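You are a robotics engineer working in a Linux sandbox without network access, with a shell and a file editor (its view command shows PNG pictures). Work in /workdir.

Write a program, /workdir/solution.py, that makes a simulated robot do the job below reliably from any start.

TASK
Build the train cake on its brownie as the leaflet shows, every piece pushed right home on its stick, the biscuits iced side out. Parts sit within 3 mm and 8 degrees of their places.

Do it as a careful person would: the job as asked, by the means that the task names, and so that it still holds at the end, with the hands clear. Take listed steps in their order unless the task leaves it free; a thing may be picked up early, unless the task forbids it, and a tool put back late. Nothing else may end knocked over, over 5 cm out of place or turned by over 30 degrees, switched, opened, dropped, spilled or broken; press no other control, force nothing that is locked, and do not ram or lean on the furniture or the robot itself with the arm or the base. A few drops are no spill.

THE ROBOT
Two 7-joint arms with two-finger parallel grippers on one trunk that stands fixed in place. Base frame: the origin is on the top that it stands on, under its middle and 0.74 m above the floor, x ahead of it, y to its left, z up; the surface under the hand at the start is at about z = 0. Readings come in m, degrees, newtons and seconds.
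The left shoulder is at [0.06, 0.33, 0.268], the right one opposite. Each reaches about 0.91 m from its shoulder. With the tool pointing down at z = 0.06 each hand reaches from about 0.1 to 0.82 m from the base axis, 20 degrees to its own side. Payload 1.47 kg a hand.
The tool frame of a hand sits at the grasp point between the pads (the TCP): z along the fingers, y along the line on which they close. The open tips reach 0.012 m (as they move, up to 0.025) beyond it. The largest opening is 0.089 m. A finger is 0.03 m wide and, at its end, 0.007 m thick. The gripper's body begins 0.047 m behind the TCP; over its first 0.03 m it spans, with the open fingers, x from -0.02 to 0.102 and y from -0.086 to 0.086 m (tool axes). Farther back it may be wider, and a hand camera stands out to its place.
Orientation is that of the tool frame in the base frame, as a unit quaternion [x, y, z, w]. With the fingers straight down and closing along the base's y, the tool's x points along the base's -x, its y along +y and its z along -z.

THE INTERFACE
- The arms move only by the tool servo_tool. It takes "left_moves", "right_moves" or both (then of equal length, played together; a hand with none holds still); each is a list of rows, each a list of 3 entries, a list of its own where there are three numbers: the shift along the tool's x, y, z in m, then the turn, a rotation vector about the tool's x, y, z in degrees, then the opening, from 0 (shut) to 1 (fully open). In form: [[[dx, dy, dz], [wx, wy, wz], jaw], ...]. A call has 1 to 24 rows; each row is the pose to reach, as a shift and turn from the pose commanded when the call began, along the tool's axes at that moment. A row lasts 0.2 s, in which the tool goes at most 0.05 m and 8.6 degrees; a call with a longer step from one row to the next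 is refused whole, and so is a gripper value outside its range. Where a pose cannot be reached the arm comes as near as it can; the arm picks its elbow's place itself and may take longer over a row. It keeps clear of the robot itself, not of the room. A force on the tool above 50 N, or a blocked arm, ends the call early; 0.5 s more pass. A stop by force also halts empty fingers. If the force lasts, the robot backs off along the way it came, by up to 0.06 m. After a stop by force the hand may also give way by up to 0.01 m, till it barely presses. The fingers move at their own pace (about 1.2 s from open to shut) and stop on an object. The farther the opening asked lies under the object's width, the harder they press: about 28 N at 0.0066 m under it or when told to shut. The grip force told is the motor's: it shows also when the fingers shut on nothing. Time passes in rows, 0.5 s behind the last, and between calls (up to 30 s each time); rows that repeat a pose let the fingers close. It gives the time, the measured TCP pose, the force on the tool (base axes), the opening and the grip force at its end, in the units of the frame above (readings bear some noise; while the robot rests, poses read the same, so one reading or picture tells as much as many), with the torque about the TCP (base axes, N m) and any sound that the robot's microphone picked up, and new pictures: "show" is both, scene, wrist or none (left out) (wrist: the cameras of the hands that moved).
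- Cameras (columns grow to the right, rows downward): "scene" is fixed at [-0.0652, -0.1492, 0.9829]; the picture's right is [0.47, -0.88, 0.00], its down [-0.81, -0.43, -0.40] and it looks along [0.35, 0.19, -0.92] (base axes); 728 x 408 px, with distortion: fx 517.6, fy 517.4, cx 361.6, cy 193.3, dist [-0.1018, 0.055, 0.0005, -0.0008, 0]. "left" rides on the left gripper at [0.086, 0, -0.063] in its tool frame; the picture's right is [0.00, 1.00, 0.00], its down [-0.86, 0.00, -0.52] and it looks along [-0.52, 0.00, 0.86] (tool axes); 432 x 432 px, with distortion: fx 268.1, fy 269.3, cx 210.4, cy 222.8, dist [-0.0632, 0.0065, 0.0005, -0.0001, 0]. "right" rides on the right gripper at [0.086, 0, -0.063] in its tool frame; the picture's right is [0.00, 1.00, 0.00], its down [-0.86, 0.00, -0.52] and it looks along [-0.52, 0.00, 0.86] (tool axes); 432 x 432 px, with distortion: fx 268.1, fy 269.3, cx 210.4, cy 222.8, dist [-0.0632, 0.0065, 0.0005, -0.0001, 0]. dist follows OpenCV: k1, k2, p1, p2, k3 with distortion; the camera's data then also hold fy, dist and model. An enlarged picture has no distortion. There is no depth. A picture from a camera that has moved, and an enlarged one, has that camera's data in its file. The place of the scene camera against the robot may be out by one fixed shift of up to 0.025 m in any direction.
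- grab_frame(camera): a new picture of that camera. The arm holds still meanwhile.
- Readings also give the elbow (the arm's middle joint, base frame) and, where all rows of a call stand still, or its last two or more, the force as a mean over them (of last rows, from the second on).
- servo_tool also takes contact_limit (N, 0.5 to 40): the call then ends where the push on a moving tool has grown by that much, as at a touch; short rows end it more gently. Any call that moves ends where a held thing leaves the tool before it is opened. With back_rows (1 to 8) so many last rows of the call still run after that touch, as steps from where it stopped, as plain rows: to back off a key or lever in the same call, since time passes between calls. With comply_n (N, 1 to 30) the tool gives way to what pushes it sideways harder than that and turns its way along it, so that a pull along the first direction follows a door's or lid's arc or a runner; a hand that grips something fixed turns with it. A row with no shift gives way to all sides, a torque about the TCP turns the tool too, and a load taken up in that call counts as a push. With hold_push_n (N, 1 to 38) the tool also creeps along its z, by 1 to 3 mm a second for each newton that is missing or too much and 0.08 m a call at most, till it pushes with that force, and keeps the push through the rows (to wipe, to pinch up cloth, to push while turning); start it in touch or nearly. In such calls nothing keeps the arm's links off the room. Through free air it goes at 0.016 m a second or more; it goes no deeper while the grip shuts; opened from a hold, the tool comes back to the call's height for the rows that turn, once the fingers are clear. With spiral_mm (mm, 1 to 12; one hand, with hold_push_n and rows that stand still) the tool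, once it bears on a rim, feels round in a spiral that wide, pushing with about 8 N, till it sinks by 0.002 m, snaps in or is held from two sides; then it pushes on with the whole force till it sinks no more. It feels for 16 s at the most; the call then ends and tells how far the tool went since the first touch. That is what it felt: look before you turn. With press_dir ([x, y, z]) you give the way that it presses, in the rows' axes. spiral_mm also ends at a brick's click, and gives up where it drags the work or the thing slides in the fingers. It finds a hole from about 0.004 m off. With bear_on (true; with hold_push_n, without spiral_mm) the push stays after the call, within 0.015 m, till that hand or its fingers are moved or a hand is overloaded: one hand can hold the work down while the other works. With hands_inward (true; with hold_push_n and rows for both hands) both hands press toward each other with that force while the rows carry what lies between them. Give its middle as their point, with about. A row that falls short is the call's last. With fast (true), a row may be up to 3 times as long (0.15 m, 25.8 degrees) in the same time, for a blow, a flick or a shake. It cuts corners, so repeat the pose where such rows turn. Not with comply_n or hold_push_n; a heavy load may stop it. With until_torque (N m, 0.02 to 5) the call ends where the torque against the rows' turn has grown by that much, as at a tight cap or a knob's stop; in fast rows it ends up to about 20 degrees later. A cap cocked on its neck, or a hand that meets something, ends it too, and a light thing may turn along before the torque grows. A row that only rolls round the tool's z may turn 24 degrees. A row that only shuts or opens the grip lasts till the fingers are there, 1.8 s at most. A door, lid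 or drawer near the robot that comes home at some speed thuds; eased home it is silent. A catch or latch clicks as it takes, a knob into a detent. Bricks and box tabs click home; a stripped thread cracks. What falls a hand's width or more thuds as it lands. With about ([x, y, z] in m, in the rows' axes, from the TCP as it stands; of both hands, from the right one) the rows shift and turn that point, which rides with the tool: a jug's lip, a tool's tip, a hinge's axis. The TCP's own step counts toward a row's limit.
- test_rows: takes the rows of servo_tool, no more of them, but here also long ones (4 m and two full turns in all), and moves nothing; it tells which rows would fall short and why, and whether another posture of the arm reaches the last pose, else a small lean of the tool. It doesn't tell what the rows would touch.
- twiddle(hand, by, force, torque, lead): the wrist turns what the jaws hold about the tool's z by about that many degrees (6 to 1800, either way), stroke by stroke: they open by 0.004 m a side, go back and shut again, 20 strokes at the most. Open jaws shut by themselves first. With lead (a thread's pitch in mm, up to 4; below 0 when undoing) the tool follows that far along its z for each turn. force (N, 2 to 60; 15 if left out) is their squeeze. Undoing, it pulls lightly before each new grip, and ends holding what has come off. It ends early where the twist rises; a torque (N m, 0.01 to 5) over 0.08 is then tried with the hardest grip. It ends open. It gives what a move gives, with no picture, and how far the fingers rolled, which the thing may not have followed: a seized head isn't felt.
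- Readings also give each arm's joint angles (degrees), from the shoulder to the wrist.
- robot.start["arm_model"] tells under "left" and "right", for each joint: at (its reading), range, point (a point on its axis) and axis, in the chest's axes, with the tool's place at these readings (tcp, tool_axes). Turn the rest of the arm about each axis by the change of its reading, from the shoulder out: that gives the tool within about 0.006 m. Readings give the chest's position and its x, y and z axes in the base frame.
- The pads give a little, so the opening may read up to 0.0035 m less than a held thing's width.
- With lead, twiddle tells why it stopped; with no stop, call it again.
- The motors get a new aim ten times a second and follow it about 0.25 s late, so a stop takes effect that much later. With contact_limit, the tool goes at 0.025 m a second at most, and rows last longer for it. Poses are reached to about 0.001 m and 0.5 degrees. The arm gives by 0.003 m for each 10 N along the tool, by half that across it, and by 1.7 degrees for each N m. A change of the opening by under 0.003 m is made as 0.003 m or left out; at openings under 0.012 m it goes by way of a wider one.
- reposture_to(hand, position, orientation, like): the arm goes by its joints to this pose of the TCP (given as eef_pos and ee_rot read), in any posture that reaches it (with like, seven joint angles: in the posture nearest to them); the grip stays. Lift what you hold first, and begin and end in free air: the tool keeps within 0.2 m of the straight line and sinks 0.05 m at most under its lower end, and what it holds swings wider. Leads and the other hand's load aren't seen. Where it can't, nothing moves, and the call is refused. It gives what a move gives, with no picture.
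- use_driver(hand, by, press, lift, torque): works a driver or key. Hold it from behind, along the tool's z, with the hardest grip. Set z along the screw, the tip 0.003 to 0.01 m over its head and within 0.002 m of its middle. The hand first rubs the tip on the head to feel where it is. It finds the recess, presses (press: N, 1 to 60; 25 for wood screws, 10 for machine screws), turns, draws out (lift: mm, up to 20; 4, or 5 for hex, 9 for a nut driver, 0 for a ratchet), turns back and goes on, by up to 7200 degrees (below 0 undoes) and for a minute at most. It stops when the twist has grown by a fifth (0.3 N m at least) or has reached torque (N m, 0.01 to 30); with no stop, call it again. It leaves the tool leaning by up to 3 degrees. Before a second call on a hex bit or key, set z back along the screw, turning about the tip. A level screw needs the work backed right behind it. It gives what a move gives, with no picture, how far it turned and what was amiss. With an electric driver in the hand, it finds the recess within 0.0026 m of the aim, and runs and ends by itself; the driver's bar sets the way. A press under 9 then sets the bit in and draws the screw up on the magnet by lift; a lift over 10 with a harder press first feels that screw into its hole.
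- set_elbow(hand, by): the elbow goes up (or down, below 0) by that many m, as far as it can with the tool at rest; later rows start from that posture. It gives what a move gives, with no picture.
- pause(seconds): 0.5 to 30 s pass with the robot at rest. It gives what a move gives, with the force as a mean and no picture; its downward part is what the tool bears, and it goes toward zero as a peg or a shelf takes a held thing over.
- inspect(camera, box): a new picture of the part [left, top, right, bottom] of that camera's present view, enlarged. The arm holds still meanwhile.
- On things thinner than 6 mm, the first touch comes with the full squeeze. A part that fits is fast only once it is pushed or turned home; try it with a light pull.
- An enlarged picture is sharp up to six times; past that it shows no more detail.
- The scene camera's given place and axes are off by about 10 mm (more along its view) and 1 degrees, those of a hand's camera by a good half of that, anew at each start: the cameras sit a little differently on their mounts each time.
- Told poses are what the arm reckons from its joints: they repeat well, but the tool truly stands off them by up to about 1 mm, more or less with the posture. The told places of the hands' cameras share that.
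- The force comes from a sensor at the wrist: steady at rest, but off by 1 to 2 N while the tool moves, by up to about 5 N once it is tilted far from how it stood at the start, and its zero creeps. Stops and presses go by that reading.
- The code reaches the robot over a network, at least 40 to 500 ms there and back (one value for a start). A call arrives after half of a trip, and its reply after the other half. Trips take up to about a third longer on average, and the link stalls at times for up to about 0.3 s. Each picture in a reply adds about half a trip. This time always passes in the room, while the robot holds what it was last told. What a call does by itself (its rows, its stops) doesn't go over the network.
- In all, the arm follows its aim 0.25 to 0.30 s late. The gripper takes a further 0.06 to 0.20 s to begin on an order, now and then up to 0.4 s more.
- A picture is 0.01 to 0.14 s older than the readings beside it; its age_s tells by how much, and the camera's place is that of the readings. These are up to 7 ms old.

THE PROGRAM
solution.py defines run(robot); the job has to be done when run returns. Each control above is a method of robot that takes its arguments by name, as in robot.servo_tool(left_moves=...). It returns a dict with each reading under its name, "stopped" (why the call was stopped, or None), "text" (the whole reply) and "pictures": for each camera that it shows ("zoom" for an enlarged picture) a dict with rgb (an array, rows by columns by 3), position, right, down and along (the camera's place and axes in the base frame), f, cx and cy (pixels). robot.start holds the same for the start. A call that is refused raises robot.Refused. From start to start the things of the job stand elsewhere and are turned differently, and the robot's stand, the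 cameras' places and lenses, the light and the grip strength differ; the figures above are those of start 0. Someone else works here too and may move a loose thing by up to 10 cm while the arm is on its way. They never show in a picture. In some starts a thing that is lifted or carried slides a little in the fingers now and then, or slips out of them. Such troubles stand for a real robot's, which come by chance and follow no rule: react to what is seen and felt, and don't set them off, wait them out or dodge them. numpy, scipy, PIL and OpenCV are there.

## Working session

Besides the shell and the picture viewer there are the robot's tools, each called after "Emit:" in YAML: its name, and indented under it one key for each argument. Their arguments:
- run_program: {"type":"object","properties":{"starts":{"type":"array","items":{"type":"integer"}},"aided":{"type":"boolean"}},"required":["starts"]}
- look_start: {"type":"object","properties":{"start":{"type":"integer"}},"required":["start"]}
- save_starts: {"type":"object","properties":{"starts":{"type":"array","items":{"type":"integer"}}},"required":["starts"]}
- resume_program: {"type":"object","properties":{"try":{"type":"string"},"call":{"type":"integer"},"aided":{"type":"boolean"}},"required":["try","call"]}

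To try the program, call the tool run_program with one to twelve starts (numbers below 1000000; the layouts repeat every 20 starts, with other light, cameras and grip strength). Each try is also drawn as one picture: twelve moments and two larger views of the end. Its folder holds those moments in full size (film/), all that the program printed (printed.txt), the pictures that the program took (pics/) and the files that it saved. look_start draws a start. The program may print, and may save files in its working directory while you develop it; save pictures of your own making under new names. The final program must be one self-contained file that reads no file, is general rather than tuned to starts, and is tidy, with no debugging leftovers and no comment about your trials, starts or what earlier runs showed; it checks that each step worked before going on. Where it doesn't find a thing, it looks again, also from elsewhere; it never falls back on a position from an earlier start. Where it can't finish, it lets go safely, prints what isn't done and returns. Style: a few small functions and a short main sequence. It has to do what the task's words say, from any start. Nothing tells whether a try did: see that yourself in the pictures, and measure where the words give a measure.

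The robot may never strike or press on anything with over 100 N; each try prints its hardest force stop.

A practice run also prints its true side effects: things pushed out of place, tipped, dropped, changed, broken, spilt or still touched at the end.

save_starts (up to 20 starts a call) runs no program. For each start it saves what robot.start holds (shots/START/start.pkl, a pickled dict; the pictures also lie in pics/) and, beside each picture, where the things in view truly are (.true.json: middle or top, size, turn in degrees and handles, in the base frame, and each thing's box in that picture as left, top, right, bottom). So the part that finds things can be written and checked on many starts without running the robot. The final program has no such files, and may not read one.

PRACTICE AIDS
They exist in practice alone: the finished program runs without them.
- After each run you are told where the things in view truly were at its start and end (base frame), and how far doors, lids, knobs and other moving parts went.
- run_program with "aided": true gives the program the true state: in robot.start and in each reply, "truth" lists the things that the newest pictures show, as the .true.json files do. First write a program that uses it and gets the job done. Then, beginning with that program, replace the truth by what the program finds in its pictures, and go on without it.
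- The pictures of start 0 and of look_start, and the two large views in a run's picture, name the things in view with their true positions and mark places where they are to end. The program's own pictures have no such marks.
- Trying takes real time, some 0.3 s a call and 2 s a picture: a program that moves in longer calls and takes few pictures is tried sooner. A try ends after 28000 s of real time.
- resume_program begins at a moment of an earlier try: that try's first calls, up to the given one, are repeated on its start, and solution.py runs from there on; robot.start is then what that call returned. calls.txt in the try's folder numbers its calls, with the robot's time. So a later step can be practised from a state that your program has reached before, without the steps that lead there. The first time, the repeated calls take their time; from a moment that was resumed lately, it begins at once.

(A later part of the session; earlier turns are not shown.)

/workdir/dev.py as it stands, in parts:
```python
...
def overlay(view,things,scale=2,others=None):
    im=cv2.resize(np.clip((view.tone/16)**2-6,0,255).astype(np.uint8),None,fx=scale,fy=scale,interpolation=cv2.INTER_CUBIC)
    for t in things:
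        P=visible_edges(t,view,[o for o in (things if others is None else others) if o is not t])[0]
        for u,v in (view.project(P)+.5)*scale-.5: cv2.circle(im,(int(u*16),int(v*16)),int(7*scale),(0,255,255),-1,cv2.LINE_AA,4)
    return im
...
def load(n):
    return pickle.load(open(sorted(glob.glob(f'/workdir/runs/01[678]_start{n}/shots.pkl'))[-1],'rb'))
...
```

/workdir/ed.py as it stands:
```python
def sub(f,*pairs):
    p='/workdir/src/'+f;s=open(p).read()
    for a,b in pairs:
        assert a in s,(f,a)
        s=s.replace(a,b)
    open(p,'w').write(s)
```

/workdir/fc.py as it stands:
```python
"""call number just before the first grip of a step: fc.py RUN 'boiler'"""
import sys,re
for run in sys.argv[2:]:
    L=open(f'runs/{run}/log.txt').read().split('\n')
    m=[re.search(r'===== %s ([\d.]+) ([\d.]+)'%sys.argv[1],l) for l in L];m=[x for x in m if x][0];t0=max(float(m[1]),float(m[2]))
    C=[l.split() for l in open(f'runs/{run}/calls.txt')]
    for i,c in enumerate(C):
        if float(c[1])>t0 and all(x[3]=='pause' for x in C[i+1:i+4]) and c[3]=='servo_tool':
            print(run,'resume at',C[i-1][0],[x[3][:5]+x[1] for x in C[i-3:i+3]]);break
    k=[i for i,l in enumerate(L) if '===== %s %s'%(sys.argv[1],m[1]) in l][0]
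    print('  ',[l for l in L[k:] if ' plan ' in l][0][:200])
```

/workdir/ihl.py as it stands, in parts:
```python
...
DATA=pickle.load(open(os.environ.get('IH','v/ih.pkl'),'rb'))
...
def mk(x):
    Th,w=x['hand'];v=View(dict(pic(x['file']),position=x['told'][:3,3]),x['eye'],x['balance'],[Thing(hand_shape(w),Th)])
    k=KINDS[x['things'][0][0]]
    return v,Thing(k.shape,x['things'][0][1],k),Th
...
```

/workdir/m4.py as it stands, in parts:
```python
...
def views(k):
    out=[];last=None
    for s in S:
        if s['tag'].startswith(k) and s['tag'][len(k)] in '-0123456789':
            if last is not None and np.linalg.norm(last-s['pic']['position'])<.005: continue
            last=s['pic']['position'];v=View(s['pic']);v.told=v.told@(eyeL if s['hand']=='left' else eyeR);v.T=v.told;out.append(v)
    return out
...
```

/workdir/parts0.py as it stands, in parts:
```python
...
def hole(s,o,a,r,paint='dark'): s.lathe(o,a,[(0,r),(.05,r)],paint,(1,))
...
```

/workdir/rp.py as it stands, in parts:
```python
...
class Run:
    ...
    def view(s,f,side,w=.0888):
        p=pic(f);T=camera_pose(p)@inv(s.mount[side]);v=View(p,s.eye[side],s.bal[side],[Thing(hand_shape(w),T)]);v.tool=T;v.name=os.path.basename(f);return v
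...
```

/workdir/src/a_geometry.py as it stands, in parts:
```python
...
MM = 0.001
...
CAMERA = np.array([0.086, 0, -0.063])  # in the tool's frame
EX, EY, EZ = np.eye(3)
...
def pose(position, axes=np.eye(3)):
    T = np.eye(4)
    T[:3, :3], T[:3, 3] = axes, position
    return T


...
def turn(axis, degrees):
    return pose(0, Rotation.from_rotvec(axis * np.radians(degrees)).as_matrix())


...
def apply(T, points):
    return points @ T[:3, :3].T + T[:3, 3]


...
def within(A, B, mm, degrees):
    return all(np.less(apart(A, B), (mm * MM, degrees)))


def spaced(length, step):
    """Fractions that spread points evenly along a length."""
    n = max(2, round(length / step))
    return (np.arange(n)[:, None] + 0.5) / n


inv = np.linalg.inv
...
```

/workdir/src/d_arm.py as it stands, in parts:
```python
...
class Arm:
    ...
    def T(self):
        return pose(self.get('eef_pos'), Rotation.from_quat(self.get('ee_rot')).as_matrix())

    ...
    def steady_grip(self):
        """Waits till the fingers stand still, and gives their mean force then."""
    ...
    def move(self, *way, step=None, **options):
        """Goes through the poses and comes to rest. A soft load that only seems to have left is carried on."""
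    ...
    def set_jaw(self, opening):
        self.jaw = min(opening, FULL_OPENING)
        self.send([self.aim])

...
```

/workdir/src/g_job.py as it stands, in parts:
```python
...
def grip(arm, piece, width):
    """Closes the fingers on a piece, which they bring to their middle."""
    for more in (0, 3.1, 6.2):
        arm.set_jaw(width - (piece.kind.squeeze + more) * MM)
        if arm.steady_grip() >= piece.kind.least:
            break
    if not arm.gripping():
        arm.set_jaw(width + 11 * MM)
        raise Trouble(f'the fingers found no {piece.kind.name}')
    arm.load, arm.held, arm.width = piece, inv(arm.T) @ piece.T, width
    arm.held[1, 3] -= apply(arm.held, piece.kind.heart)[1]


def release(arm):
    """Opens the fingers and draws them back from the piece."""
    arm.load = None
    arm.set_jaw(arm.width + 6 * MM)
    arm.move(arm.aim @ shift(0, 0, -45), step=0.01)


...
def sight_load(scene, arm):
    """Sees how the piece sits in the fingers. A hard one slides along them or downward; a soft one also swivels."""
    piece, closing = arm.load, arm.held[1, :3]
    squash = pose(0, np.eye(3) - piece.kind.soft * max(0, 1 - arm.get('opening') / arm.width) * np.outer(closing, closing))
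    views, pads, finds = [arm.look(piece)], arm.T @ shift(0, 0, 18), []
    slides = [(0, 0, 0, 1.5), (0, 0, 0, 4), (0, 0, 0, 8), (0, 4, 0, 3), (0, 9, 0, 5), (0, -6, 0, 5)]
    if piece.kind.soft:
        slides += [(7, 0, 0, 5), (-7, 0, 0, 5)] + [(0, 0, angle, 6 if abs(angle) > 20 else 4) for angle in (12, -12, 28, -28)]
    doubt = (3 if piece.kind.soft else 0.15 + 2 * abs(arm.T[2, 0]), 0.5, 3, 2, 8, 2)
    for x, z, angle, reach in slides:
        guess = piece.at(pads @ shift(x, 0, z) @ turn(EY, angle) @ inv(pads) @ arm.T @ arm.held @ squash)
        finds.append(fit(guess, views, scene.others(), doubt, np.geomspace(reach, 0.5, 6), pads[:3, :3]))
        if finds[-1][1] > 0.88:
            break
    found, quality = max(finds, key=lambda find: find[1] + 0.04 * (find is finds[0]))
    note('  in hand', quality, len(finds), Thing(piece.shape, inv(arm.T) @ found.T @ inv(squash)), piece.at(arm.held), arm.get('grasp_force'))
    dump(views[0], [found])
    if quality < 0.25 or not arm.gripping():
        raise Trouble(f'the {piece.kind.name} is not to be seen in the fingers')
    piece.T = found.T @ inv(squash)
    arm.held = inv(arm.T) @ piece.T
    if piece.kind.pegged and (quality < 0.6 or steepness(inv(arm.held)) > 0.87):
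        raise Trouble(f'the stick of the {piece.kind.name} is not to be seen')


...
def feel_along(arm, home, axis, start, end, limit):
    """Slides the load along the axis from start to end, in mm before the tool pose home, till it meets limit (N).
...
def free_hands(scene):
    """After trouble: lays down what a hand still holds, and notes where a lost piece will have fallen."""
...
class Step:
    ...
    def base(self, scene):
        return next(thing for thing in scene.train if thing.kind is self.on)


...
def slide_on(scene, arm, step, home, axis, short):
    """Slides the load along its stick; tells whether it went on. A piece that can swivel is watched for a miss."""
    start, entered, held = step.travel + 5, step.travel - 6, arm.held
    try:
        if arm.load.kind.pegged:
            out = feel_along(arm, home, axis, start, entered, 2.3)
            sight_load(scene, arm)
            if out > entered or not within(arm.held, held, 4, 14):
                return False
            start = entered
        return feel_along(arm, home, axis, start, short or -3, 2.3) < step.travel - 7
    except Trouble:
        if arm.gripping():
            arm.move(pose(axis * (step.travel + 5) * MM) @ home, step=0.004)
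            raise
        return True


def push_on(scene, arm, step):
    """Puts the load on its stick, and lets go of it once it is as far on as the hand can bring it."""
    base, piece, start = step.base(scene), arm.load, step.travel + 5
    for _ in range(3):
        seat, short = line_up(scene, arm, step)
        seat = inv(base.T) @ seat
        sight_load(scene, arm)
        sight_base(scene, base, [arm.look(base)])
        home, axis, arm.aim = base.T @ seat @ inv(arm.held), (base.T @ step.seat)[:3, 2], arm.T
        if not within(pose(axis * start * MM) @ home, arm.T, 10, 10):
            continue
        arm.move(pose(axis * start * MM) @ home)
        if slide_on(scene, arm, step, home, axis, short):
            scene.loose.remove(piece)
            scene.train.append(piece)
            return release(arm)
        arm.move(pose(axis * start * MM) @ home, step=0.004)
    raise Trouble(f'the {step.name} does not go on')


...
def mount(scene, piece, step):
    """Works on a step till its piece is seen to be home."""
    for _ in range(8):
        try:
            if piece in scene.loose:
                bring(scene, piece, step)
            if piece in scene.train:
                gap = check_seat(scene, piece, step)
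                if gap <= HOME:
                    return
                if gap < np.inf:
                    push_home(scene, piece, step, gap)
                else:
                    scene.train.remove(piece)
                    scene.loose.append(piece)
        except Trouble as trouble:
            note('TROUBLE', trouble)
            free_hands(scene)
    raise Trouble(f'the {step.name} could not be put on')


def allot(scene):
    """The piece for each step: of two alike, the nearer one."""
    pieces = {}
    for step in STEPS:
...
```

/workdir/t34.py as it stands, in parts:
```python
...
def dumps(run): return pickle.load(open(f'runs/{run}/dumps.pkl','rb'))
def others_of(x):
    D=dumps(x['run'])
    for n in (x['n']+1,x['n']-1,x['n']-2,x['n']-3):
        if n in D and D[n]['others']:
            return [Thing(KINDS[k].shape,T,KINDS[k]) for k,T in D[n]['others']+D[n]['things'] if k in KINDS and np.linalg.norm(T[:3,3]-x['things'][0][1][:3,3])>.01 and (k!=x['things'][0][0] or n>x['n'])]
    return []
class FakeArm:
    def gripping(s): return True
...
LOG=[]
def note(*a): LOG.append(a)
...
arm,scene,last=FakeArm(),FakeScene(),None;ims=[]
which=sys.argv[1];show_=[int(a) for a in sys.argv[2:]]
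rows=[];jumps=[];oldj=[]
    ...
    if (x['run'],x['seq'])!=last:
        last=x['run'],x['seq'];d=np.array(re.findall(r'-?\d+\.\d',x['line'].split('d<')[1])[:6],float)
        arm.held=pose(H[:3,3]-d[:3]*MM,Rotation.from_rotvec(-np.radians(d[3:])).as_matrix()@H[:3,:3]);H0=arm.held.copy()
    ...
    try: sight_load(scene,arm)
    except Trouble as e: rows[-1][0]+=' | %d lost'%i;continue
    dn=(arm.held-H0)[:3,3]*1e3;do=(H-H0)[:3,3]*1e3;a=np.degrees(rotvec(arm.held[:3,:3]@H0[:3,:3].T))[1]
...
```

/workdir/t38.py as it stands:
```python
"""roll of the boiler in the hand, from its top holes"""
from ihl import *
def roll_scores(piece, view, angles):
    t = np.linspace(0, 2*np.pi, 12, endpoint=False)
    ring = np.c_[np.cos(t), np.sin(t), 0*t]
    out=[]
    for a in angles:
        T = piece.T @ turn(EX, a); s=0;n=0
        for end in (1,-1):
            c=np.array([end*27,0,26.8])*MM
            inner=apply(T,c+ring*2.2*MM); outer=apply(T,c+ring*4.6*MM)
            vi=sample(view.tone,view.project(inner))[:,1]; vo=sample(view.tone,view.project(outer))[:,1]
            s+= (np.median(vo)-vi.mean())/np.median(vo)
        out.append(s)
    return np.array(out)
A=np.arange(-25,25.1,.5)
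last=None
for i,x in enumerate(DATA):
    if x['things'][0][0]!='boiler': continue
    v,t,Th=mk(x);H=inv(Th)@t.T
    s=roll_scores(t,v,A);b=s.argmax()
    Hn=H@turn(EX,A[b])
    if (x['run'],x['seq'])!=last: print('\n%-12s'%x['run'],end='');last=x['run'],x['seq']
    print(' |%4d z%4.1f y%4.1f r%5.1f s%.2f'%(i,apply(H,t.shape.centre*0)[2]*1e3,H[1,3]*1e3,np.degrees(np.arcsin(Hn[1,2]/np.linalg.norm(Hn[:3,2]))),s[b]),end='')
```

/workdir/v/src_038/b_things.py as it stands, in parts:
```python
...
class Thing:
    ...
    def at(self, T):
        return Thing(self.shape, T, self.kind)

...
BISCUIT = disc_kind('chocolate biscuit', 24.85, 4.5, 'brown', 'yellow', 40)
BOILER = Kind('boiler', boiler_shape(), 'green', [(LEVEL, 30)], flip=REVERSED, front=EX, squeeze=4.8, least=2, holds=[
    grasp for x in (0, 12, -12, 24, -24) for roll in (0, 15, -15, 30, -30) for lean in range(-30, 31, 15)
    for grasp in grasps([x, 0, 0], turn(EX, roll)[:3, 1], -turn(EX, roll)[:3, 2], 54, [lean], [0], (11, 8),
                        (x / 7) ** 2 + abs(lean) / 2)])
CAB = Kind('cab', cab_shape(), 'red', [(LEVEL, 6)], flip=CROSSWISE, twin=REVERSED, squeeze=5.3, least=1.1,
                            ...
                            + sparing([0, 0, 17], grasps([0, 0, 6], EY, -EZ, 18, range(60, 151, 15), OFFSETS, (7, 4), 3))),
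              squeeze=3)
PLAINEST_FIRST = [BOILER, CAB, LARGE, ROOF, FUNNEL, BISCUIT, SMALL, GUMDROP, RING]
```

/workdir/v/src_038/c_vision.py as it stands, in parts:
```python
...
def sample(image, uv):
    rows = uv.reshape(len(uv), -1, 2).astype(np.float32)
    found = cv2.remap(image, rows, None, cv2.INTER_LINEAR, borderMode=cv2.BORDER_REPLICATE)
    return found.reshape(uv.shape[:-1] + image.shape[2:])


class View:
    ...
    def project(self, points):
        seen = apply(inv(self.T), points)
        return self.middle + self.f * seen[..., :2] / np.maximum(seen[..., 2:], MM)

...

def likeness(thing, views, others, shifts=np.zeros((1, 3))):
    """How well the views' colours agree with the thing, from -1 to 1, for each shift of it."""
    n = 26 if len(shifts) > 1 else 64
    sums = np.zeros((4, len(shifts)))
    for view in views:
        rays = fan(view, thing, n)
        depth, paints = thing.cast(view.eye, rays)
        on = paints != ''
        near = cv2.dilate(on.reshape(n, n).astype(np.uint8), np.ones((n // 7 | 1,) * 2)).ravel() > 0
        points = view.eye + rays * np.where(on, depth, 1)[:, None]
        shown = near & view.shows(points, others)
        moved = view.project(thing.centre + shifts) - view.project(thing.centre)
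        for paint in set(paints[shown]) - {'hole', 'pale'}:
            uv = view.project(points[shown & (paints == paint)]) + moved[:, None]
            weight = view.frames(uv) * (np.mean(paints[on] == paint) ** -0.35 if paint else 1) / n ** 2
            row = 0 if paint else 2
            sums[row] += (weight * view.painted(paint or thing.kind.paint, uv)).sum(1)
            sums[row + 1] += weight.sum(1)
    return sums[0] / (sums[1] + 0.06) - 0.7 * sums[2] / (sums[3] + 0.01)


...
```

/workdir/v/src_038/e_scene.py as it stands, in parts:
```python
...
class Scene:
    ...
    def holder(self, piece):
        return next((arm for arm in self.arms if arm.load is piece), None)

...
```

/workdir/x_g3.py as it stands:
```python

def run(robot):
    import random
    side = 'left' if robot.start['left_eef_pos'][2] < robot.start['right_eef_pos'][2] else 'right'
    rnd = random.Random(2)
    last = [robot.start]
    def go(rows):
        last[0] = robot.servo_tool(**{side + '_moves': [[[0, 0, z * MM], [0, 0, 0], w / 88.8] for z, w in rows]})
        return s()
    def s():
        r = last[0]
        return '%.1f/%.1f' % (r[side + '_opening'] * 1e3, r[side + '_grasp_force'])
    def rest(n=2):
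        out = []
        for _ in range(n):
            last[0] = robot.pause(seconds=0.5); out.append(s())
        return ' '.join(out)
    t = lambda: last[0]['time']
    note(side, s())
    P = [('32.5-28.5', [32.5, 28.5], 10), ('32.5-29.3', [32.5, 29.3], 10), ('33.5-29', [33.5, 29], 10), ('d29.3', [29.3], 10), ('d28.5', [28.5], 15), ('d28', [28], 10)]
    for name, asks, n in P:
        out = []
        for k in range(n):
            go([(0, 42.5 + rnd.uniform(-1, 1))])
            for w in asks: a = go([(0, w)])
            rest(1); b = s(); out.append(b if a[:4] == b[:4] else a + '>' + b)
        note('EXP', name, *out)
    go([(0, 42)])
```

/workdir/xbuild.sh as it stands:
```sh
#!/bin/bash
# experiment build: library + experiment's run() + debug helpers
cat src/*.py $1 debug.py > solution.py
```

Emit:
resume_program:
  try: "038_start60"
  call: 641

```text
start 60: the program ran to its end; ended at 1476 s after 226 calls; force stops 0; side effects: tc boiler broken; tc funnel broken; picture: runs/043_start60/film.png
truly, at the start (base frame, m): brownie chassis middle [0.253, 0.019, 0.069], turned -89.0 degrees; small biscuit wheel middle [0.208, 0.186, 0.037], turned -94.0 degrees; large biscuit wheel middle [0.214, 0.27, 0.043], turned -94.0 degrees; ring sweet middle [0.219, 0.35, 0.035], turned -94.0 degrees; small biscuit wheel middle [0.195, -0.133, 0.037], turned -92.0 degrees; large biscuit wheel middle [0.192, -0.218, 0.043], turned -92.0 degrees; swiss roll boiler middle [0.277, 0.355, 0.033], turned -10.0 degrees; chocolate biscuit middle [0.264, -0.301, 0.04], turned -92.0 degrees; cake cab middle [0.313, -0.115, 0.042], turned 125.0 degrees; chocolate roof middle [0.377, -0.226, 0.019], turned 58.0 degrees; wafer funnel middle [0.26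, 0.228, 0.019], turned 11.0 degrees; gumdrop dome middle [0.375, -0.309, 0.028], turned 13.0 degrees; train cake leaflet middle [0.539, -0.007, 0.133], turned -90.0 degrees; second train cake board middle [0.272, -0.221, 0.016], turned -92.0 degrees; first train cake board middle [0.293, 0.265, 0.016], turned -94.0 degrees
truly, at the end (base frame, m): brownie chassis middle [0.255, 0.018, 0.069], turned -89.0 degrees; large biscuit wheel middle [0.313, -0.024, 0.042], turned 1.0 degrees; swiss roll boiler middle [0.222, 0.018, 0.081], turned -89.0 degrees; cake cab middle [0.315, 0.02, 0.09], turned 91.0 degrees; chocolate roof middle [0.316, 0.019, 0.135], turned 92.0 degrees; wafer funnel middle [0.26, 0.229, 0.019], turned 11.0 degrees; gumdrop dome middle [0.257, 0.019, 0.107], turned -167.0 degrees; first train cake board middle [0.293, 0.265, 0.016], turned -94.0 degrees; train cake leaflet middle [0.539, -0.007, 0.133], turned -90.0 degrees; second train cake board middle [0.272, -0.221, 0.016], turned -92.0 degrees
```

Emit:
resume_program:
  try: "038_start51"
  call: 633

```text
start 51: the program ran to its end; ended at 1180 s after 226 calls; force stops 0; side effects: none; picture: runs/044_start51/film.png
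truly, at the start (base frame, m): brownie chassis middle [0.25, 0.064, 0.069], turned -91.0 degrees; small biscuit wheel middle [0.195, 0.23, 0.037], turned -90.0 degrees; large biscuit wheel middle [0.195, 0.315, 0.043], turned -90.0 degrees; ring sweet middle [0.195, 0.395, 0.035], turned -90.0 degrees; small biscuit wheel middle [0.189, -0.09, 0.037], turned -87.0 degrees; large biscuit wheel middle [0.193, -0.175, 0.043], turned -87.0 degrees; ring sweet middle [0.196, -0.255, 0.035], turned -87.0 degrees; swiss roll boiler middle [0.282, 0.255, 0.033], turned -113.0 degrees; chocolate biscuit middle [0.271, -0.251, 0.04], turned -87.0 degrees; cake cab middle [0.272, -0.078, 0.042], turned 74.0 degrees; chocolate roof middle [0.338, -0.173, 0.019], turned 3.0 degrees; wafer funnel middle [0.411, 0.27, 0.013], turned -95.0 degrees; gumdrop dome middle [0.268, -0.174, 0.028], turned -30.0 degrees; second train cake board middle [0.272, -0.171, 0.016], turned -87.0 degrees; train cake leaflet middle [0.55, 0.072, 0.133], turned -90.0 degrees; first train cake board middle [0.275, 0.315, 0.016], turned -90.0 degrees
truly, at the end (base frame, m): brownie chassis middle [0.251, 0.064, 0.069], turned -91.0 degrees; small biscuit wheel middle [0.206, 0.109, 0.036], turned 179.0 degrees; large biscuit wheel middle [0.309, 0.106, 0.042], turned 179.0 degrees; ring sweet middle [0.16, 0.088, 0.037], turned 89.0 degrees; small biscuit wheel middle [0.203, 0.022, 0.036], turned -1.0 degrees; large biscuit wheel middle [0.307, 0.02, 0.042], turned -1.0 degrees; ring sweet middle [0.159, 0.046, 0.037], turned -91.0 degrees; swiss roll boiler middle [0.219, 0.065, 0.081], turned -92.0 degrees; chocolate biscuit middle [0.17, 0.067, 0.082], turned -92.0 degrees; cake cab middle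 [0.311, 0.063, 0.09], turned 89.0 degrees; chocolate roof middle [0.312, 0.062, 0.135], turned -92.0 degrees; wafer funnel middle [0.409, 0.269, 0.013], turned -95.0 degrees; gumdrop dome middle [0.253, 0.063, 0.107], turned -169.0 degrees; first train cake board middle [0.275, 0.315, 0.016], turned -90.0 degrees; train cake leaflet middle [0.55, 0.072, 0.133], turned -90.0 degrees
```

```bash
cd /workdir && cut -c6- runs/04[34]_start60/log.txt runs/04[34]_start51/log.txt
```

```text
ds 1 1
right 42.7/0.0
EXP 32.5-28.5 30.1/6.5 30.4/5.6 30.4/5.7 30.4/6.5 30.4/6.6 30.4/5.9 30.4/6.2 30.4/6.2 30.4/5.8 30.4/6.3
EXP 32.5-29.3 29.0/14.4>29.7/0.0 29.7/0.0 29.7/0.0 29.7/0.0 29.7/0.0 29.7/0.0 29.7/0.1 29.7/0.0 29.7/0.1 29.7/0.1
EXP 33.5-29 28.3/0.1 28.3/0.0 28.3/0.1 28.3/0.0 28.3/0.1 28.3/0.1 28.3/0.0 28.3/0.0 28.3/0.0 28.3/0.1
EXP d29.3 29.7/0.1 29.7/0.1 29.7/0.1 29.7/0.1 29.7/0.0 29.7/0.1 29.7/0.2 29.7/0.0 29.7/0.0 29.7/0.1
EXP d28.5 28.3/0.0 28.3/0.0 28.3/0.1 28.3/0.1 28.3/0.0 28.3/0.1 28.3/0.1 28.3/0.1 28.3/0.1 28.3/0.1 28.3/0.1 28.3/0.1 28.3/0.0 28.3/0.1 28.3/0.0
EXP d28 27.6/0.1 27.6/0.0 27.6/0.1 27.6/0.2 27.6/0.0 27.6/0.0 27.6/0.1 27.6/0.2 27.6/0.1 27.6/0.0
ds 1 1
left 42.4/0.0
EXP 32.5-28.5 30.8/7.8 30.8/9.1 30.8/8.6 30.8/8.5 30.8/8.4 30.8/8.4 30.8/8.1 30.8/8.4 30.8/7.9 30.8/8.5
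EXP 32.5-29.3 30.8/5.4 30.8/5.8 30.8/7.1 31.3/3.9 30.8/6.3 31.3/4.0 30.8/4.8>31.3/4.4 30.8/5.8 31.3/3.4 30.8/5.6
EXP 33.5-29 30.8/5.9 30.8/6.1 30.8/5.2 30.8/6.1 30.8/6.1 30.8/6.0 30.8/6.2 30.8/5.6 30.8/6.4 30.8/6.5
EXP d29.3 31.3/3.9 30.8/6.3 31.3/3.6 30.8/5.9 31.3/3.7 30.8/8.5>31.3/4.4 30.8/6.2>31.3/4.3 31.3/4.0 31.3/4.0 31.3/4.2
EXP d28.5 30.8/7.6 30.8/6.9 30.8/6.2 30.8/5.6 30.8/7.7 30.8/8.7 30.8/8.0 30.8/7.7 30.8/8.4 30.8/8.5 30.8/8.0 30.8/6.4 30.8/6.0 30.8/5.8 30.8/7.2
EXP d28 30.8/7.3 30.8/7.3 30.8/10.0 30.8/8.2 30.8/7.7 30.8/8.8 30.8/9.9 30.8/7.5 30.8/10.2 30.8/7.7
```

```bash
cd /workdir && sed -i "s/^    P = \[.*/    P = [('32.5-28', [32.5, 28], 14), ('d28', [28], 14), ('d28.5', [28.5], 20)]/" x_g3.py && ./xbuild.sh x_g3.py
```

```text
(no output)
```

Emit:
resume_program:
  try: "038_start60"
  call: 641

```text
start 60: the program ran to its end; ended at 1380 s after 159 calls; force stops 0; side effects: tc boiler broken; tc funnel broken; picture: runs/045_start60/film.png
truly, at the start (base frame, m): brownie chassis middle [0.253, 0.019, 0.069], turned -89.0 degrees; small biscuit wheel middle [0.208, 0.186, 0.037], turned -94.0 degrees; large biscuit wheel middle [0.214, 0.27, 0.043], turned -94.0 degrees; ring sweet middle [0.219, 0.35, 0.035], turned -94.0 degrees; small biscuit wheel middle [0.195, -0.133, 0.037], turned -92.0 degrees; large biscuit wheel middle [0.192, -0.218, 0.043], turned -92.0 degrees; swiss roll boiler middle [0.277, 0.355, 0.033], turned -10.0 degrees; chocolate biscuit middle [0.264, -0.301, 0.04], turned -92.0 degrees; cake cab middle [0.313, -0.115, 0.042], turned 125.0 degrees; chocolate roof middle [0.377, -0.226, 0.019], turned 58.0 degrees; wafer funnel middle [0.26, 0.228, 0.019], turned 11.0 degrees; gumdrop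 dome middle [0.375, -0.309, 0.028], turned 13.0 degrees; train cake leaflet middle [0.539, -0.007, 0.133], turned -90.0 degrees; second train cake board middle [0.272, -0.221, 0.016], turned -92.0 degrees; first train cake board middle [0.293, 0.265, 0.016], turned -94.0 degrees
truly, at the end (base frame, m): brownie chassis middle [0.255, 0.018, 0.069], turned -89.0 degrees; large biscuit wheel middle [0.311, 0.063, 0.042], turned -179.0 degrees; large biscuit wheel middle [0.313, -0.024, 0.042], turned 1.0 degrees; swiss roll boiler middle [0.222, 0.018, 0.081], turned -89.0 degrees; cake cab middle [0.315, 0.02, 0.09], turned 91.0 degrees; chocolate roof middle [0.316, 0.019, 0.135], turned 92.0 degrees; wafer funnel middle [0.26, 0.229, 0.019], turned 11.0 degrees; gumdrop dome middle [0.257, 0.019, 0.107], turned -167.0 degrees; first train cake board middle [0.293, 0.265, 0.016], turned -94.0 degrees; train cake leaflet middle [0.539, -0.007, 0.133], turned -90.0 degrees; second train cake board middle [0.272, -0.221, 0.016], turned -92.0 degrees
```

```bash
cd /workdir && cut -c6- runs/045_start60/log.txt; for d in runs/03[457]_start*; do echo -n "${d:5:3}_${d:14} "; awk '/===== funnel/{f=1} f' $d/log.txt | grep -E " grip " | awk '{printf "%s:%s/%s ", $3,$4,$5}'; echo -n "| ";done
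```

```text
ds 1 1
right 42.7/0.0
EXP 32.5-28 29.7/8.1>29.0/4.5 29.0/3.0 29.0/2.8 25.9/0.0>28.0/0.1 28.0/0.0 28.0/0.0 28.0/0.0 28.0/0.1 28.0/0.0 28.0/0.0 28.0/0.0 28.0/0.0 28.0/0.0 28.0/0.0
EXP d28 28.0/0.0 28.0/0.1 28.0/0.0 28.0/0.1 28.0/0.0 28.0/0.0 28.0/0.0 28.0/0.1 28.0/0.0 28.0/0.0 28.0/0.0 28.0/0.1 28.0/0.0 28.0/0.0
EXP d28.5 28.7/0.0 28.7/0.1 28.7/0.1 28.7/0.0 28.7/0.1 28.7/0.0 28.7/0.0 28.7/0.0 28.7/0.0 28.7/0.2 28.7/0.0 28.7/0.1 28.7/0.1 28.7/0.2 28.7/0.1 28.7/0.0 28.7/0.1 28.7/0.0 28.7/0.0 28.7/0.0
034_31 3:30.80/4.10 | 034_32 3:30.90/6.20 | 034_33 3:31.20/4.80 | 034_34 | 034_35 3:30.90/6.70 | 034_36 3:31.20/4.70 3:30.80/6.10 | 034_37 3:30.80/4.80 3:30.80/6.80 | 034_38 3:30.90/7.20 | 034_39 3:31.10/4.50 | 034_46 3:30.80/5.10 3:31.10/6.30 4.50:22.00/22.00 | 034_48 | 034_49 | 035_40 3:30.80/5.70 | 035_41 3:31.10/3.90 | 035_42 3:30.80/7.30 | 035_43 3:31.30/5.70 4.50:22.00/16.60 | 035_44 3:31.20/6.60 | 035_47 3:17.70/5.90 3:31.20/5.70 | 035_54 | 035_55 3:31.20/5.00 | 035_57 3:30.80/3.90 3:30.80/6.00 | 035_65 3:30.80/6.20 | 035_68 | 035_69 | 037_50 3:31.00/4.80 | 037_51 | 037_52 3:30.70/8.40 | 037_53 3:31.20/5.60 | 037_56 3:30.80/6.20 3:30.80/7.60 | 037_58 3:31.20/4.60 | 037_59 3:31.20/7.40 | 037_63 | 037_74 | 037_77 3:30.90/3.90 3:31.30/4.90 | 037_88 3:17.50/6.70 3:30.80/4.30 | 037_89 3:31.20/4.80 | 
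```

```bash
cd /workdir && sed -i "s/^    P = \[.*/    P = [('d29', [29], 20), ('32.3-29', [32.3, 29], 10), ('d29.3', [29.3], 10), ('d28.7', [28.7], 10)]/" x_g3.py && ./xbuild.sh x_g3.py; python fc.py funnel 038_start77 038_start61
```

```text
038_start77 resume at 629 ['servo911.6', 'inspe911.7', 'servo914.6', 'servo915.8', 'pause916.8', 'pause917.9']
   1195 no plan 2 118
038_start61 resume at 621 ['servo966.5', 'inspe966.7', 'servo969.9', 'servo971.2', 'pause972.4', 'pause973.6']
   1304 plan left 7.42 grasp 0.06 strain [0.6 6.1] crowd [0.7 0.0] checks 22 <[334.0 240.6 39.2] az -24 lean 19 to 156> <[267.7 -51.9 146.1] az 65 lean 60 to 65>
```

Emit:
resume_program:
  try: "038_start60"
  call: 641

```text
start 60: the program ran to its end; ended at 1387 s after 161 calls; force stops 0; side effects: tc boiler broken; tc funnel broken; picture: runs/046_start60/film.png
truly, at the start (base frame, m): brownie chassis middle [0.253, 0.019, 0.069], turned -89.0 degrees; small biscuit wheel middle [0.208, 0.186, 0.037], turned -94.0 degrees; large biscuit wheel middle [0.214, 0.27, 0.043], turned -94.0 degrees; ring sweet middle [0.219, 0.35, 0.035], turned -94.0 degrees; small biscuit wheel middle [0.195, -0.133, 0.037], turned -92.0 degrees; large biscuit wheel middle [0.192, -0.218, 0.043], turned -92.0 degrees; swiss roll boiler middle [0.277, 0.355, 0.033], turned -10.0 degrees; chocolate biscuit middle [0.264, -0.301, 0.04], turned -92.0 degrees; cake cab middle [0.313, -0.115, 0.042], turned 125.0 degrees; chocolate roof middle [0.377, -0.226, 0.019], turned 58.0 degrees; wafer funnel middle [0.26, 0.228, 0.019], turned 11.0 degrees; gumdrop dome middle [0.375, -0.309, 0.028], turned 13.0 degrees; train cake leaflet middle [0.539, -0.007, 0.133], turned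 -90.0 degrees; second train cake board middle [0.272, -0.221, 0.016], turned -92.0 degrees; first train cake board middle [0.293, 0.265, 0.016], turned -94.0 degrees
truly, at the end (base frame, m): brownie chassis middle [0.255, 0.018, 0.069], turned -89.0 degrees; large biscuit wheel middle [0.311, 0.063, 0.042], turned -179.0 degrees; large biscuit wheel middle [0.313, -0.024, 0.042], turned 1.0 degrees; swiss roll boiler middle [0.222, 0.018, 0.081], turned -89.0 degrees; cake cab middle [0.315, 0.02, 0.09], turned 91.0 degrees; chocolate roof middle [0.316, 0.019, 0.135], turned 92.0 degrees; wafer funnel middle [0.26, 0.229, 0.019], turned 11.0 degrees; gumdrop dome middle [0.257, 0.019, 0.107], turned -167.0 degrees; first train cake board middle [0.293, 0.265, 0.016], turned -94.0 degrees; train cake leaflet middle [0.539, -0.007, 0.133], turned -90.0 degrees; second train cake board middle [0.272, -0.221, 0.016], turned -92.0 degrees
```

Emit:
resume_program:
  try: "038_start54"
  call: 621

```text
start 54: the program ran to its end; ended at 1355 s after 161 calls; force stops 0; side effects: none; picture: runs/047_start54/film.png
truly, at the start (base frame, m): brownie chassis middle [0.27, 0.025, 0.069], turned -90.0 degrees; small biscuit wheel middle [0.199, 0.185, 0.037], turned -94.0 degrees; large biscuit wheel middle [0.204, 0.269, 0.043], turned -94.0 degrees; ring sweet middle [0.209, 0.349, 0.035], turned -94.0 degrees; small biscuit wheel middle [0.199, -0.134, 0.037], turned -91.0 degrees; large biscuit wheel middle [0.198, -0.219, 0.043], turned -91.0 degrees; ring sweet middle [0.197, -0.299, 0.035], turned -91.0 degrees; swiss roll boiler middle [0.362, 0.151, 0.033], turned 84.0 degrees; chocolate biscuit middle [0.272, -0.3, 0.04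], turned -91.0 degrees; cake cab middle [0.36, -0.176, 0.042], turned -88.0 degrees; chocolate roof middle [0.26, -0.117, 0.019], turned 95.0 degrees; wafer funnel middle [0.276, 0.265, 0.019], turned 172.0 degrees; gumdrop dome middle [0.388, -0.215, 0.019], turned 1.0 degrees; train cake leaflet middle [0.547, -0.004, 0.133], turned -89.0 degrees; second train cake board middle [0.278, -0.22, 0.016], turned -91.0 degrees; first train cake board middle [0.284, 0.264, 0.016], turned -94.0 degrees
truly, at the end (base frame, m): brownie chassis middle [0.271, 0.024, 0.069], turned -90.0 degrees; small biscuit wheel middle [0.224, 0.068, 0.036], turned 180.0 degrees; large biscuit wheel middle [0.328, 0.067, 0.042], turned 180.0 degrees; ring sweet middle [0.18, 0.046, 0.037], turned 90.0 degrees; small biscuit wheel middle [0.224, -0.019, 0.036], turned 0.0 degrees; large biscuit wheel middle [0.328, -0.019, 0.042], turned 0.0 degrees; ring sweet middle [0.179, 0.004, 0.037], turned -90.0 degrees; swiss roll boiler middle [0.239, 0.025, 0.081], turned -90.0 degrees; chocolate biscuit middle [0.19, 0.025, 0.082], turned -90.0 degrees; cake cab middle [0.331, 0.024, 0.09], turned -90.0 degrees; chocolate roof middle [0.331, 0.024, 0.135], turned 90.0 degrees; wafer funnel middle [0.276, 0.264, 0.019], turned 170.0 degrees; gumdrop dome middle [0.273, 0.025, 0.107], turned -16.0 degrees; first train cake board middle [0.284, 0.264, 0.016], turned -94.0 degrees; train cake leaflet middle [0.547, -0.004, 0.133], turned -89.0 degrees
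```

```bash
cd /workdir && cut -c6- runs/046_start60/log.txt runs/047_start54/log.txt
```

```text
ds 1 1
right 42.7/0.0
EXP d29 30.8/4.8 30.8/5.5 30.8/5.8 30.8/5.8 30.8/6.2 30.8/6.4 30.8/6.5 30.8/6.2 30.4/5.8 30.8/5.8 30.4/5.8 30.1/3.8>28.7/0.1 28.7/0.1 28.7/0.0 28.7/0.2 28.7/0.0 28.7/0.1 28.7/0.1 28.7/0.1 28.7/0.1
EXP 32.3-29 28.7/0.0 28.7/0.1 28.7/0.1 28.7/0.1 28.7/0.1 28.7/0.1 28.7/0.1 28.7/0.0 28.7/0.0 28.7/0.0
EXP d29.3 29.7/0.1 29.7/0.0 29.7/0.0 29.7/0.0 29.7/0.0 29.7/0.0 29.7/0.1 29.7/0.1 29.7/0.1 29.7/0.0
EXP d28.7 28.7/0.1 28.7/0.1 28.7/0.1 28.7/0.0 28.7/0.0 28.7/0.0 28.7/0.0 28.7/0.1 28.7/0.0 28.7/0.1
ds 1 1
left 41.8/0.1
EXP d29 31.3/7.0 31.3/6.0 30.7/6.3 30.7/6.0 30.7/6.1 30.7/5.6 30.7/6.1 30.7/5.6 30.7/6.0 30.7/5.9 30.7/6.2 30.7/6.0 30.7/6.7 30.7/6.3 30.7/6.1 30.7/6.3 30.7/5.3 30.7/6.4 30.7/6.5 30.7/6.2
EXP 32.3-29 30.7/6.1 30.7/5.6 30.7/5.3 30.7/6.4 30.7/5.5 30.7/5.9 30.7/5.3 30.7/5.7 30.7/5.9 30.7/6.2
EXP d29.3 31.3/4.1 30.7/6.4 31.3/4.1 30.7/6.1 31.3/4.2 30.7/5.6 31.3/4.0 30.7/10.4>31.3/3.4 31.3/4.1 30.7/6.3
EXP d28.7 30.7/6.1 30.7/6.7 30.7/6.5 30.7/6.1 30.7/6.8 30.7/5.8 30.7/6.7 30.7/7.9 30.7/6.2 30.7/6.6
```

```bash
cd /workdir
PYTHONPATH=. python - <<'E'
from ed import sub
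sub('g_job.py',
('''    """Closes the fingers on a piece, which they bring to their middle."""
    for more in (0, 3.1, 6.2):
        arm.set_jaw(width - (piece.kind.squeeze + more) * MM)
        if arm.steady_grip() >= piece.kind.least:
            break
''','''    """Closes the fingers on a piece, which they bring to their middle. A grip that is too light is made anew."""
    for more in (0, 1.2, 2.4):
        if more:
            arm.set_jaw(width + 11 * MM)
        arm.set_jaw(width - (piece.kind.squeeze + more) * MM)
        if arm.steady_grip() >= piece.kind.least:
            break
'''),
('''    found, quality = max(finds, key=lambda find: find[1] + 0.04 * (find is finds[0]))
    note('  in hand\'''','''    found, quality = max(finds, key=lambda find: find[1] + 0.04 * (find is finds[0]))
    if piece.kind is BOILER:
        found.T, contrast = roll_by_holes(found.T @ inv(squash), squash, views[0])
        note('  holes', contrast)
        quality *= contrast > 0.15
    note('  in hand\''''),
('''    """Slides the load along its stick; tells whether it went on. A piece that can swivel is watched for a miss."""
    start, entered, held = step.travel + 5, step.travel - 6, arm.held
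    try:
        if arm.load.kind.pegged:
            out = feel_along(arm, home, axis, start, entered, 2.3)
            sight_load(scene, arm)
            if out > entered or not within(arm.held, held, 4, 14):
                return False
            start = entered
        return feel_along(arm, home, axis, start, short or -3, 2.3) < step.travel - 7
    except Trouble:
        if arm.gripping():
            arm.move(pose(axis * (step.travel + 5) * MM) @ home, step=0.004)
            raise
        return True
''','''    """Slides the load along its stick; tells whether it went on. A piece that can swivel is watched for a miss."""
    start, entered, held = step.travel + 5, step.travel - 6, arm.held
    try:
        if arm.load.kind.pegged:
            out = feel_along(arm, home, axis, start, entered, 2.3)
            sight_load(scene, arm)
            if out > entered or not within(arm.held, held, 4, 14):
                return False
            start = entered
        return feel_along(arm, home, axis, start, short or -3, 2.3) < step.travel - 7
    except Trouble:
        if arm.gripping():
            arm.move(pose(axis * (step.travel + 5) * MM) @ home, step=0.004)
        raise


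def leave_on(scene, arm):
    """Lets go of the load, which counts as part of the train till its seat is checked."""
    scene.loose.remove(arm.load)
    scene.train.append(arm.load)
    release(arm)
'''),
('''            scene.loose.remove(piece)
            scene.train.append(piece)
            return release(arm)
''','''            return leave_on(scene, arm)
'''),
('''            note('TROUBLE', trouble)
            free_hands(scene)
''','''            note('TROUBLE', trouble)
            arm, seat = scene.holder(piece), step.base(scene).T @ step.seat
            with contextlib.suppress(Trouble):
                if arm and piece in scene.loose and np.hypot(*(piece.T - seat)[:2, 3]) < 0.025 and not arm.gripping():
                    piece.T = seat
                    leave_on(scene, arm)
            free_hands(scene)
'''))
sub('c_vision.py',('''def likeness(thing''','''def roll_by_holes(T, squash, view):
    """The boiler's pose, rolled till its top holes lie on the dark spots in a view, and how dark these are."""
    t = 2 * np.pi * spaced(12, 1)
    rings = MM * np.array([[[x, 0, 26.8] + r * (np.cos(t) * EX + np.sin(t) * EY) for x in (27, -27)] for r in (2.2, 4.6)])
    poses = [T @ turn(EX, roll) @ squash for roll in np.arange(-25, 25, 0.4)]
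    tones = [sample(view.tone, view.project(apply(rolled, rings)))[..., 1] for rolled in poses]
    contrasts = [np.mean(1 - hole.mean(1) / np.median(rim, 1)) for hole, rim in tones]
    return poses[np.argmax(contrasts)], max(contrasts)


def likeness(thing'''))
sub('b_things.py',('''squeeze=4.8, least=2, holds''','''squeeze=5.8, least=1.6, holds'''),
('''54, [lean], [0], (11, 8),
                        (x / 7) ** 2 + abs(lean) / 2)])''','''54, [lean], [0], (15, 11, 8),
                        (x / 7) ** 2 + abs(lean) / 2 + abs(roll) / 8)])'''),
('''              squeeze=3)''','''              squeeze=2.5)'''))
E
cat > t39.py <<'E'
"""replay boiler in-hand sequences with the present sight_load"""
exec(open('t34.py').read().split("for i,x in enumerate(DATA):")[0].replace("which=sys.argv[1];show_=[int(a) for a in sys.argv[2:]]","show_=[int(a) for a in sys.argv[1:]]"))
for i,x in enumerate(DATA):
    if x['things'][0][0]!='boiler' or x['run'] in('037_start74','037_start63','037_start58'): continue
    v,t,Th=mk(x)
    if x['run']<'037':
        b=np.mean([y['told'][:3,3]-apply(y['hand'][0],CAMERA) for y in dumps(x['run']).values() if np.allclose(y['eye'],x['eye'])],0);v.T=pose(-b)@v.T;t.T=pose(-b)@t.T
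    arm.view,arm.T,arm.opening,scene.o=v,Th,x['hand'][1],others_of(x);H=inv(Th)@t.T
    if (x['run'],x['seq'])!=last:
        last=x['run'],x['seq'];d=np.array(re.findall(r'-?\d+\.\d',x['line'].split('d<')[1])[:6],float)
        u,s_,vt=np.linalg.svd(H[:3,:3])
        arm.held=pose(H[:3,3]-d[:3]*MM,Rotation.from_rotvec(-np.radians(d[3:])).as_matrix()@u@vt);arm.load=t.at(Th@arm.held);arm.width=.054
        print('\n%-12s'%x['run'],end='')
    try: sight_load(scene,arm)
    except Trouble as e: print(' | %d lost'%i,end='');continue
    h=arm.held;print(' |%4d q%.2f c%.2f x%4.1f y%4.1f z%4.1f r%4.1f'%(i,LOG[-1][1],LOG[-2][1],*(h[:3,3]*1e3),np.degrees(np.arcsin(h[1,2]))),end='')
    if i in show_:
        im=overlay(v,[arm.load.at(arm.load.T@pose(0,np.diag([1,arm.opening/.054,1])))],others=scene.o)[...,::-1];im=cv2.resize(im,(600,600));cv2.putText(im,str(i),(5,25),0,.8,(0,0,255),2);ims.append(im)
if ims: cv2.imwrite('v/m.jpg',np.vstack([np.hstack(ims[i:i+2]) for i in range(0,len(ims),2)]))
E
export OMP_NUM_THREADS=1 OPENBLAS_NUM_THREADS=1; IH=v/ihall.pkl python t39.py 1528 1781 1449 1664 | tail -26 | cut -c1-190
```

```text
035_start68  | 915 q0.83 c0.30 x 0.9 y-0.1 z11.9 r-0.6 | 916 q0.82 c0.39 x 0.9 y-0.1 z14.8 r 0.2 | 917 q0.80 c0.41 x 0.9 y-0.2 z15.1 r 0.5
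035_start69  | 957 q0.80 c0.36 x 0.6 y-0.1 z14.6 r-0.3 | 958 q0.87 c0.50 x-0.0 y 0.9 z17.4 r-2.0 | 959 q0.86 c0.51 x 0.2 y 0.6 z17.1 r-2.1
037_start50  | 994 q0.80 c0.43 x 0.7 y 0.1 z22.7 r-6.3 | 995 lost
037_start50  | 996 q0.76 c0.25 x 0.7 y-0.0 z13.9 r 9.0 | 997 q0.80 c0.37 x 0.6 y 0.4 z14.8 r 8.8 | 998 q0.79 c0.39 x 0.6 y 0.6 z14.9 r 8.9
037_start51  |1035 q0.83 c0.34 x-0.1 y 1.2 z19.1 r-0.2 | 1036 lost
037_start52  |1055 q0.78 c0.37 x 0.5 y-0.4 z15.3 r 2.3 |1056 q0.79 c0.41 x 0.7 y-0.3 z15.6 r 2.5 |1057 q0.81 c0.40 x 0.8 y-0.7 z15.4 r 2.0
037_start53  |1095 q0.83 c0.41 x-0.4 y 0.4 z17.8 r-3.6 |1096 q0.81 c0.40 x 0.2 y 0.2 z20.3 r-7.7 |1097 q0.79 c0.39 x 0.4 y 0.2 z20.0 r-7.4
037_start56  |1133 q0.79 c0.37 x-0.2 y 0.4 z18.0 r 2.5 |1134 q0.80 c0.45 x-0.1 y 0.2 z18.0 r 2.8 |1135 q0.77 c0.44 x-0.1 y 0.4 z18.1 r 2.9
037_start59  |1215 q0.84 c0.34 x-4.1 y 0.3 z19.5 r-0.2 |1216 q0.81 c0.39 x-3.4 y 0.0 z19.6 r 0.2 |1217 q0.79 c0.40 x-3.8 y 0.2 z19.4 r 0.4
037_start77  |1324 q0.82 c0.32 x-3.6 y-0.3 z19.5 r 0.6 |1325 q0.81 c0.37 x-3.1 y-0.3 z19.3 r 1.3 |1326 q0.80 c0.41 x-3.6 y-0.2 z19.2 r 1.2
037_start88  |1363 q0.85 c0.46 x 0.2 y-0.1 z18.6 r-2.0 |1364 q0.86 c0.54 x-0.1 y 0.3 z18.2 r-2.6 |1365 q0.84 c0.52 x-0.2 y 0.5 z18.5 r-2.8
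037_start89  |1407 q0.83 c0.36 x-0.4 y 0.2 z12.8 r-2.3 |1408 q0.81 c0.42 x-0.3 y 0.7 z13.4 r-3.3 |1409 q0.80 c0.43 x-0.2 y 0.6 z13.6 r-3.1
038_start51  |1446 q0.82 c0.29 x 1.6 y-0.1 z10.8 r 0.2 |1447 q0.80 c0.37 x 1.7 y 0.2 z21.4 r-5.6 |1448 q0.81 c0.39 x 1.5 y-0.1 z21.3 r-6.3 |1449 q0.76 c0.37 x 1.8 y 0.0 z21.4 r-6.4 |1450 q0.
038_start54  |1488 q0.79 c0.32 x 0.4 y 0.1 z14.6 r 1.6 |1489 q0.80 c0.35 x 0.6 y-0.1 z16.0 r 2.1 |1490 q0.80 c0.37 x 0.3 y 0.0 z16.4 r 2.2
038_start58  |1526 q0.82 c0.18 x-0.0 y-0.1 z13.2 r-2.3 |1527 q0.83 c0.25 x 0.2 y-0.1 z15.6 r-3.1 |1528 q0.83 c0.24 x 0.2 y-0.2 z15.5 r-2.8 |1529 q0.37 c0.15 x-0.7 y-0.3 z16.3 r12.9
038_start60  |1548 q0.73 c0.28 x 2.5 y 0.4 z16.3 r-1.1 |1549 q0.79 c0.38 x 3.0 y 0.5 z16.6 r-1.0 |1550 q0.72 c0.29 x 2.3 y 0.8 z15.7 r-1.3
038_start61  |1586 q0.76 c0.32 x 0.4 y-0.5 z12.4 r 0.1 |1587 q0.77 c0.41 x 0.7 y-0.6 z16.0 r 1.5 |1588 q0.76 c0.39 x 0.7 y-0.8 z16.5 r 2.4
038_start62  |1624 q0.74 c0.35 x 0.4 y-0.2 z10.8 r 0.1 |1625 q0.79 c0.45 x 0.8 y-0.1 z11.6 r 0.1 |1626 q0.80 c0.42 x 0.8 y-0.2 z11.3 r 0.1
038_start63  |1662 q0.79 c0.22 x 0.2 y-0.2 z10.7 r 0.8 |1663 q0.80 c0.29 x 0.8 y-0.4 z10.5 r-0.3 |1664 q0.82 c0.31 x 0.8 y-0.1 z10.6 r 0.4
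038_start64  |1700 q0.81 c0.31 x-0.2 y 0.2 z10.4 r 0.5 |1701 q0.82 c0.37 x-0.2 y 0.2 z11.6 r 1.2 |1702 q0.79 c0.38 x-0.0 y 0.0 z11.5 r 0.7
038_start66  |1738 q0.80 c0.30 x-0.1 y 0.3 z11.3 r 0.4 |1739 q0.81 c0.36 x-0.0 y-0.4 z12.4 r 0.8 |1740 q0.81 c0.36 x 0.2 y-0.1 z13.1 r 1.0
038_start67  |1779 q0.79 c0.29 x 1.3 y 0.2 z13.7 r 1.6 |1780 q0.79 c0.32 x 1.4 y 0.4 z16.2 r 6.0 |1781 q0.79 c0.35 x 1.8 y 0.1 z16.3 r 6.6
038_start67  | 1782 lost | 1783 lost | 1784 lost | 1785 lost | 1786 lost | 1787 lost | 1788 lost | 1789 lost
038_start67  | 1790 lost | 1791 lost | 1792 lost | 1793 lost | 1794 lost | 1795 lost | 1796 lost | 1797 lost | 1798 lost
038_start74  |1818 q0.81 c0.36 x 1.0 y 0.0 z12.6 r-0.6 |1819 q0.81 c0.41 x 0.9 y 0.5 z15.0 r-2.2 |1820 q0.81 c0.40 x 1.2 y 0.4 z15.1 r-2.8
038_start77  |1856 q0.76 c0.30 x 0.5 y-0.2 z11.0 r-0.5 |1857 q0.81 c0.36 x 0.3 y-0.2 z12.7 r-1.8 |1858 q0.80 c0.33 x 0.6 y-0.6 z12.8 r-2.5
```

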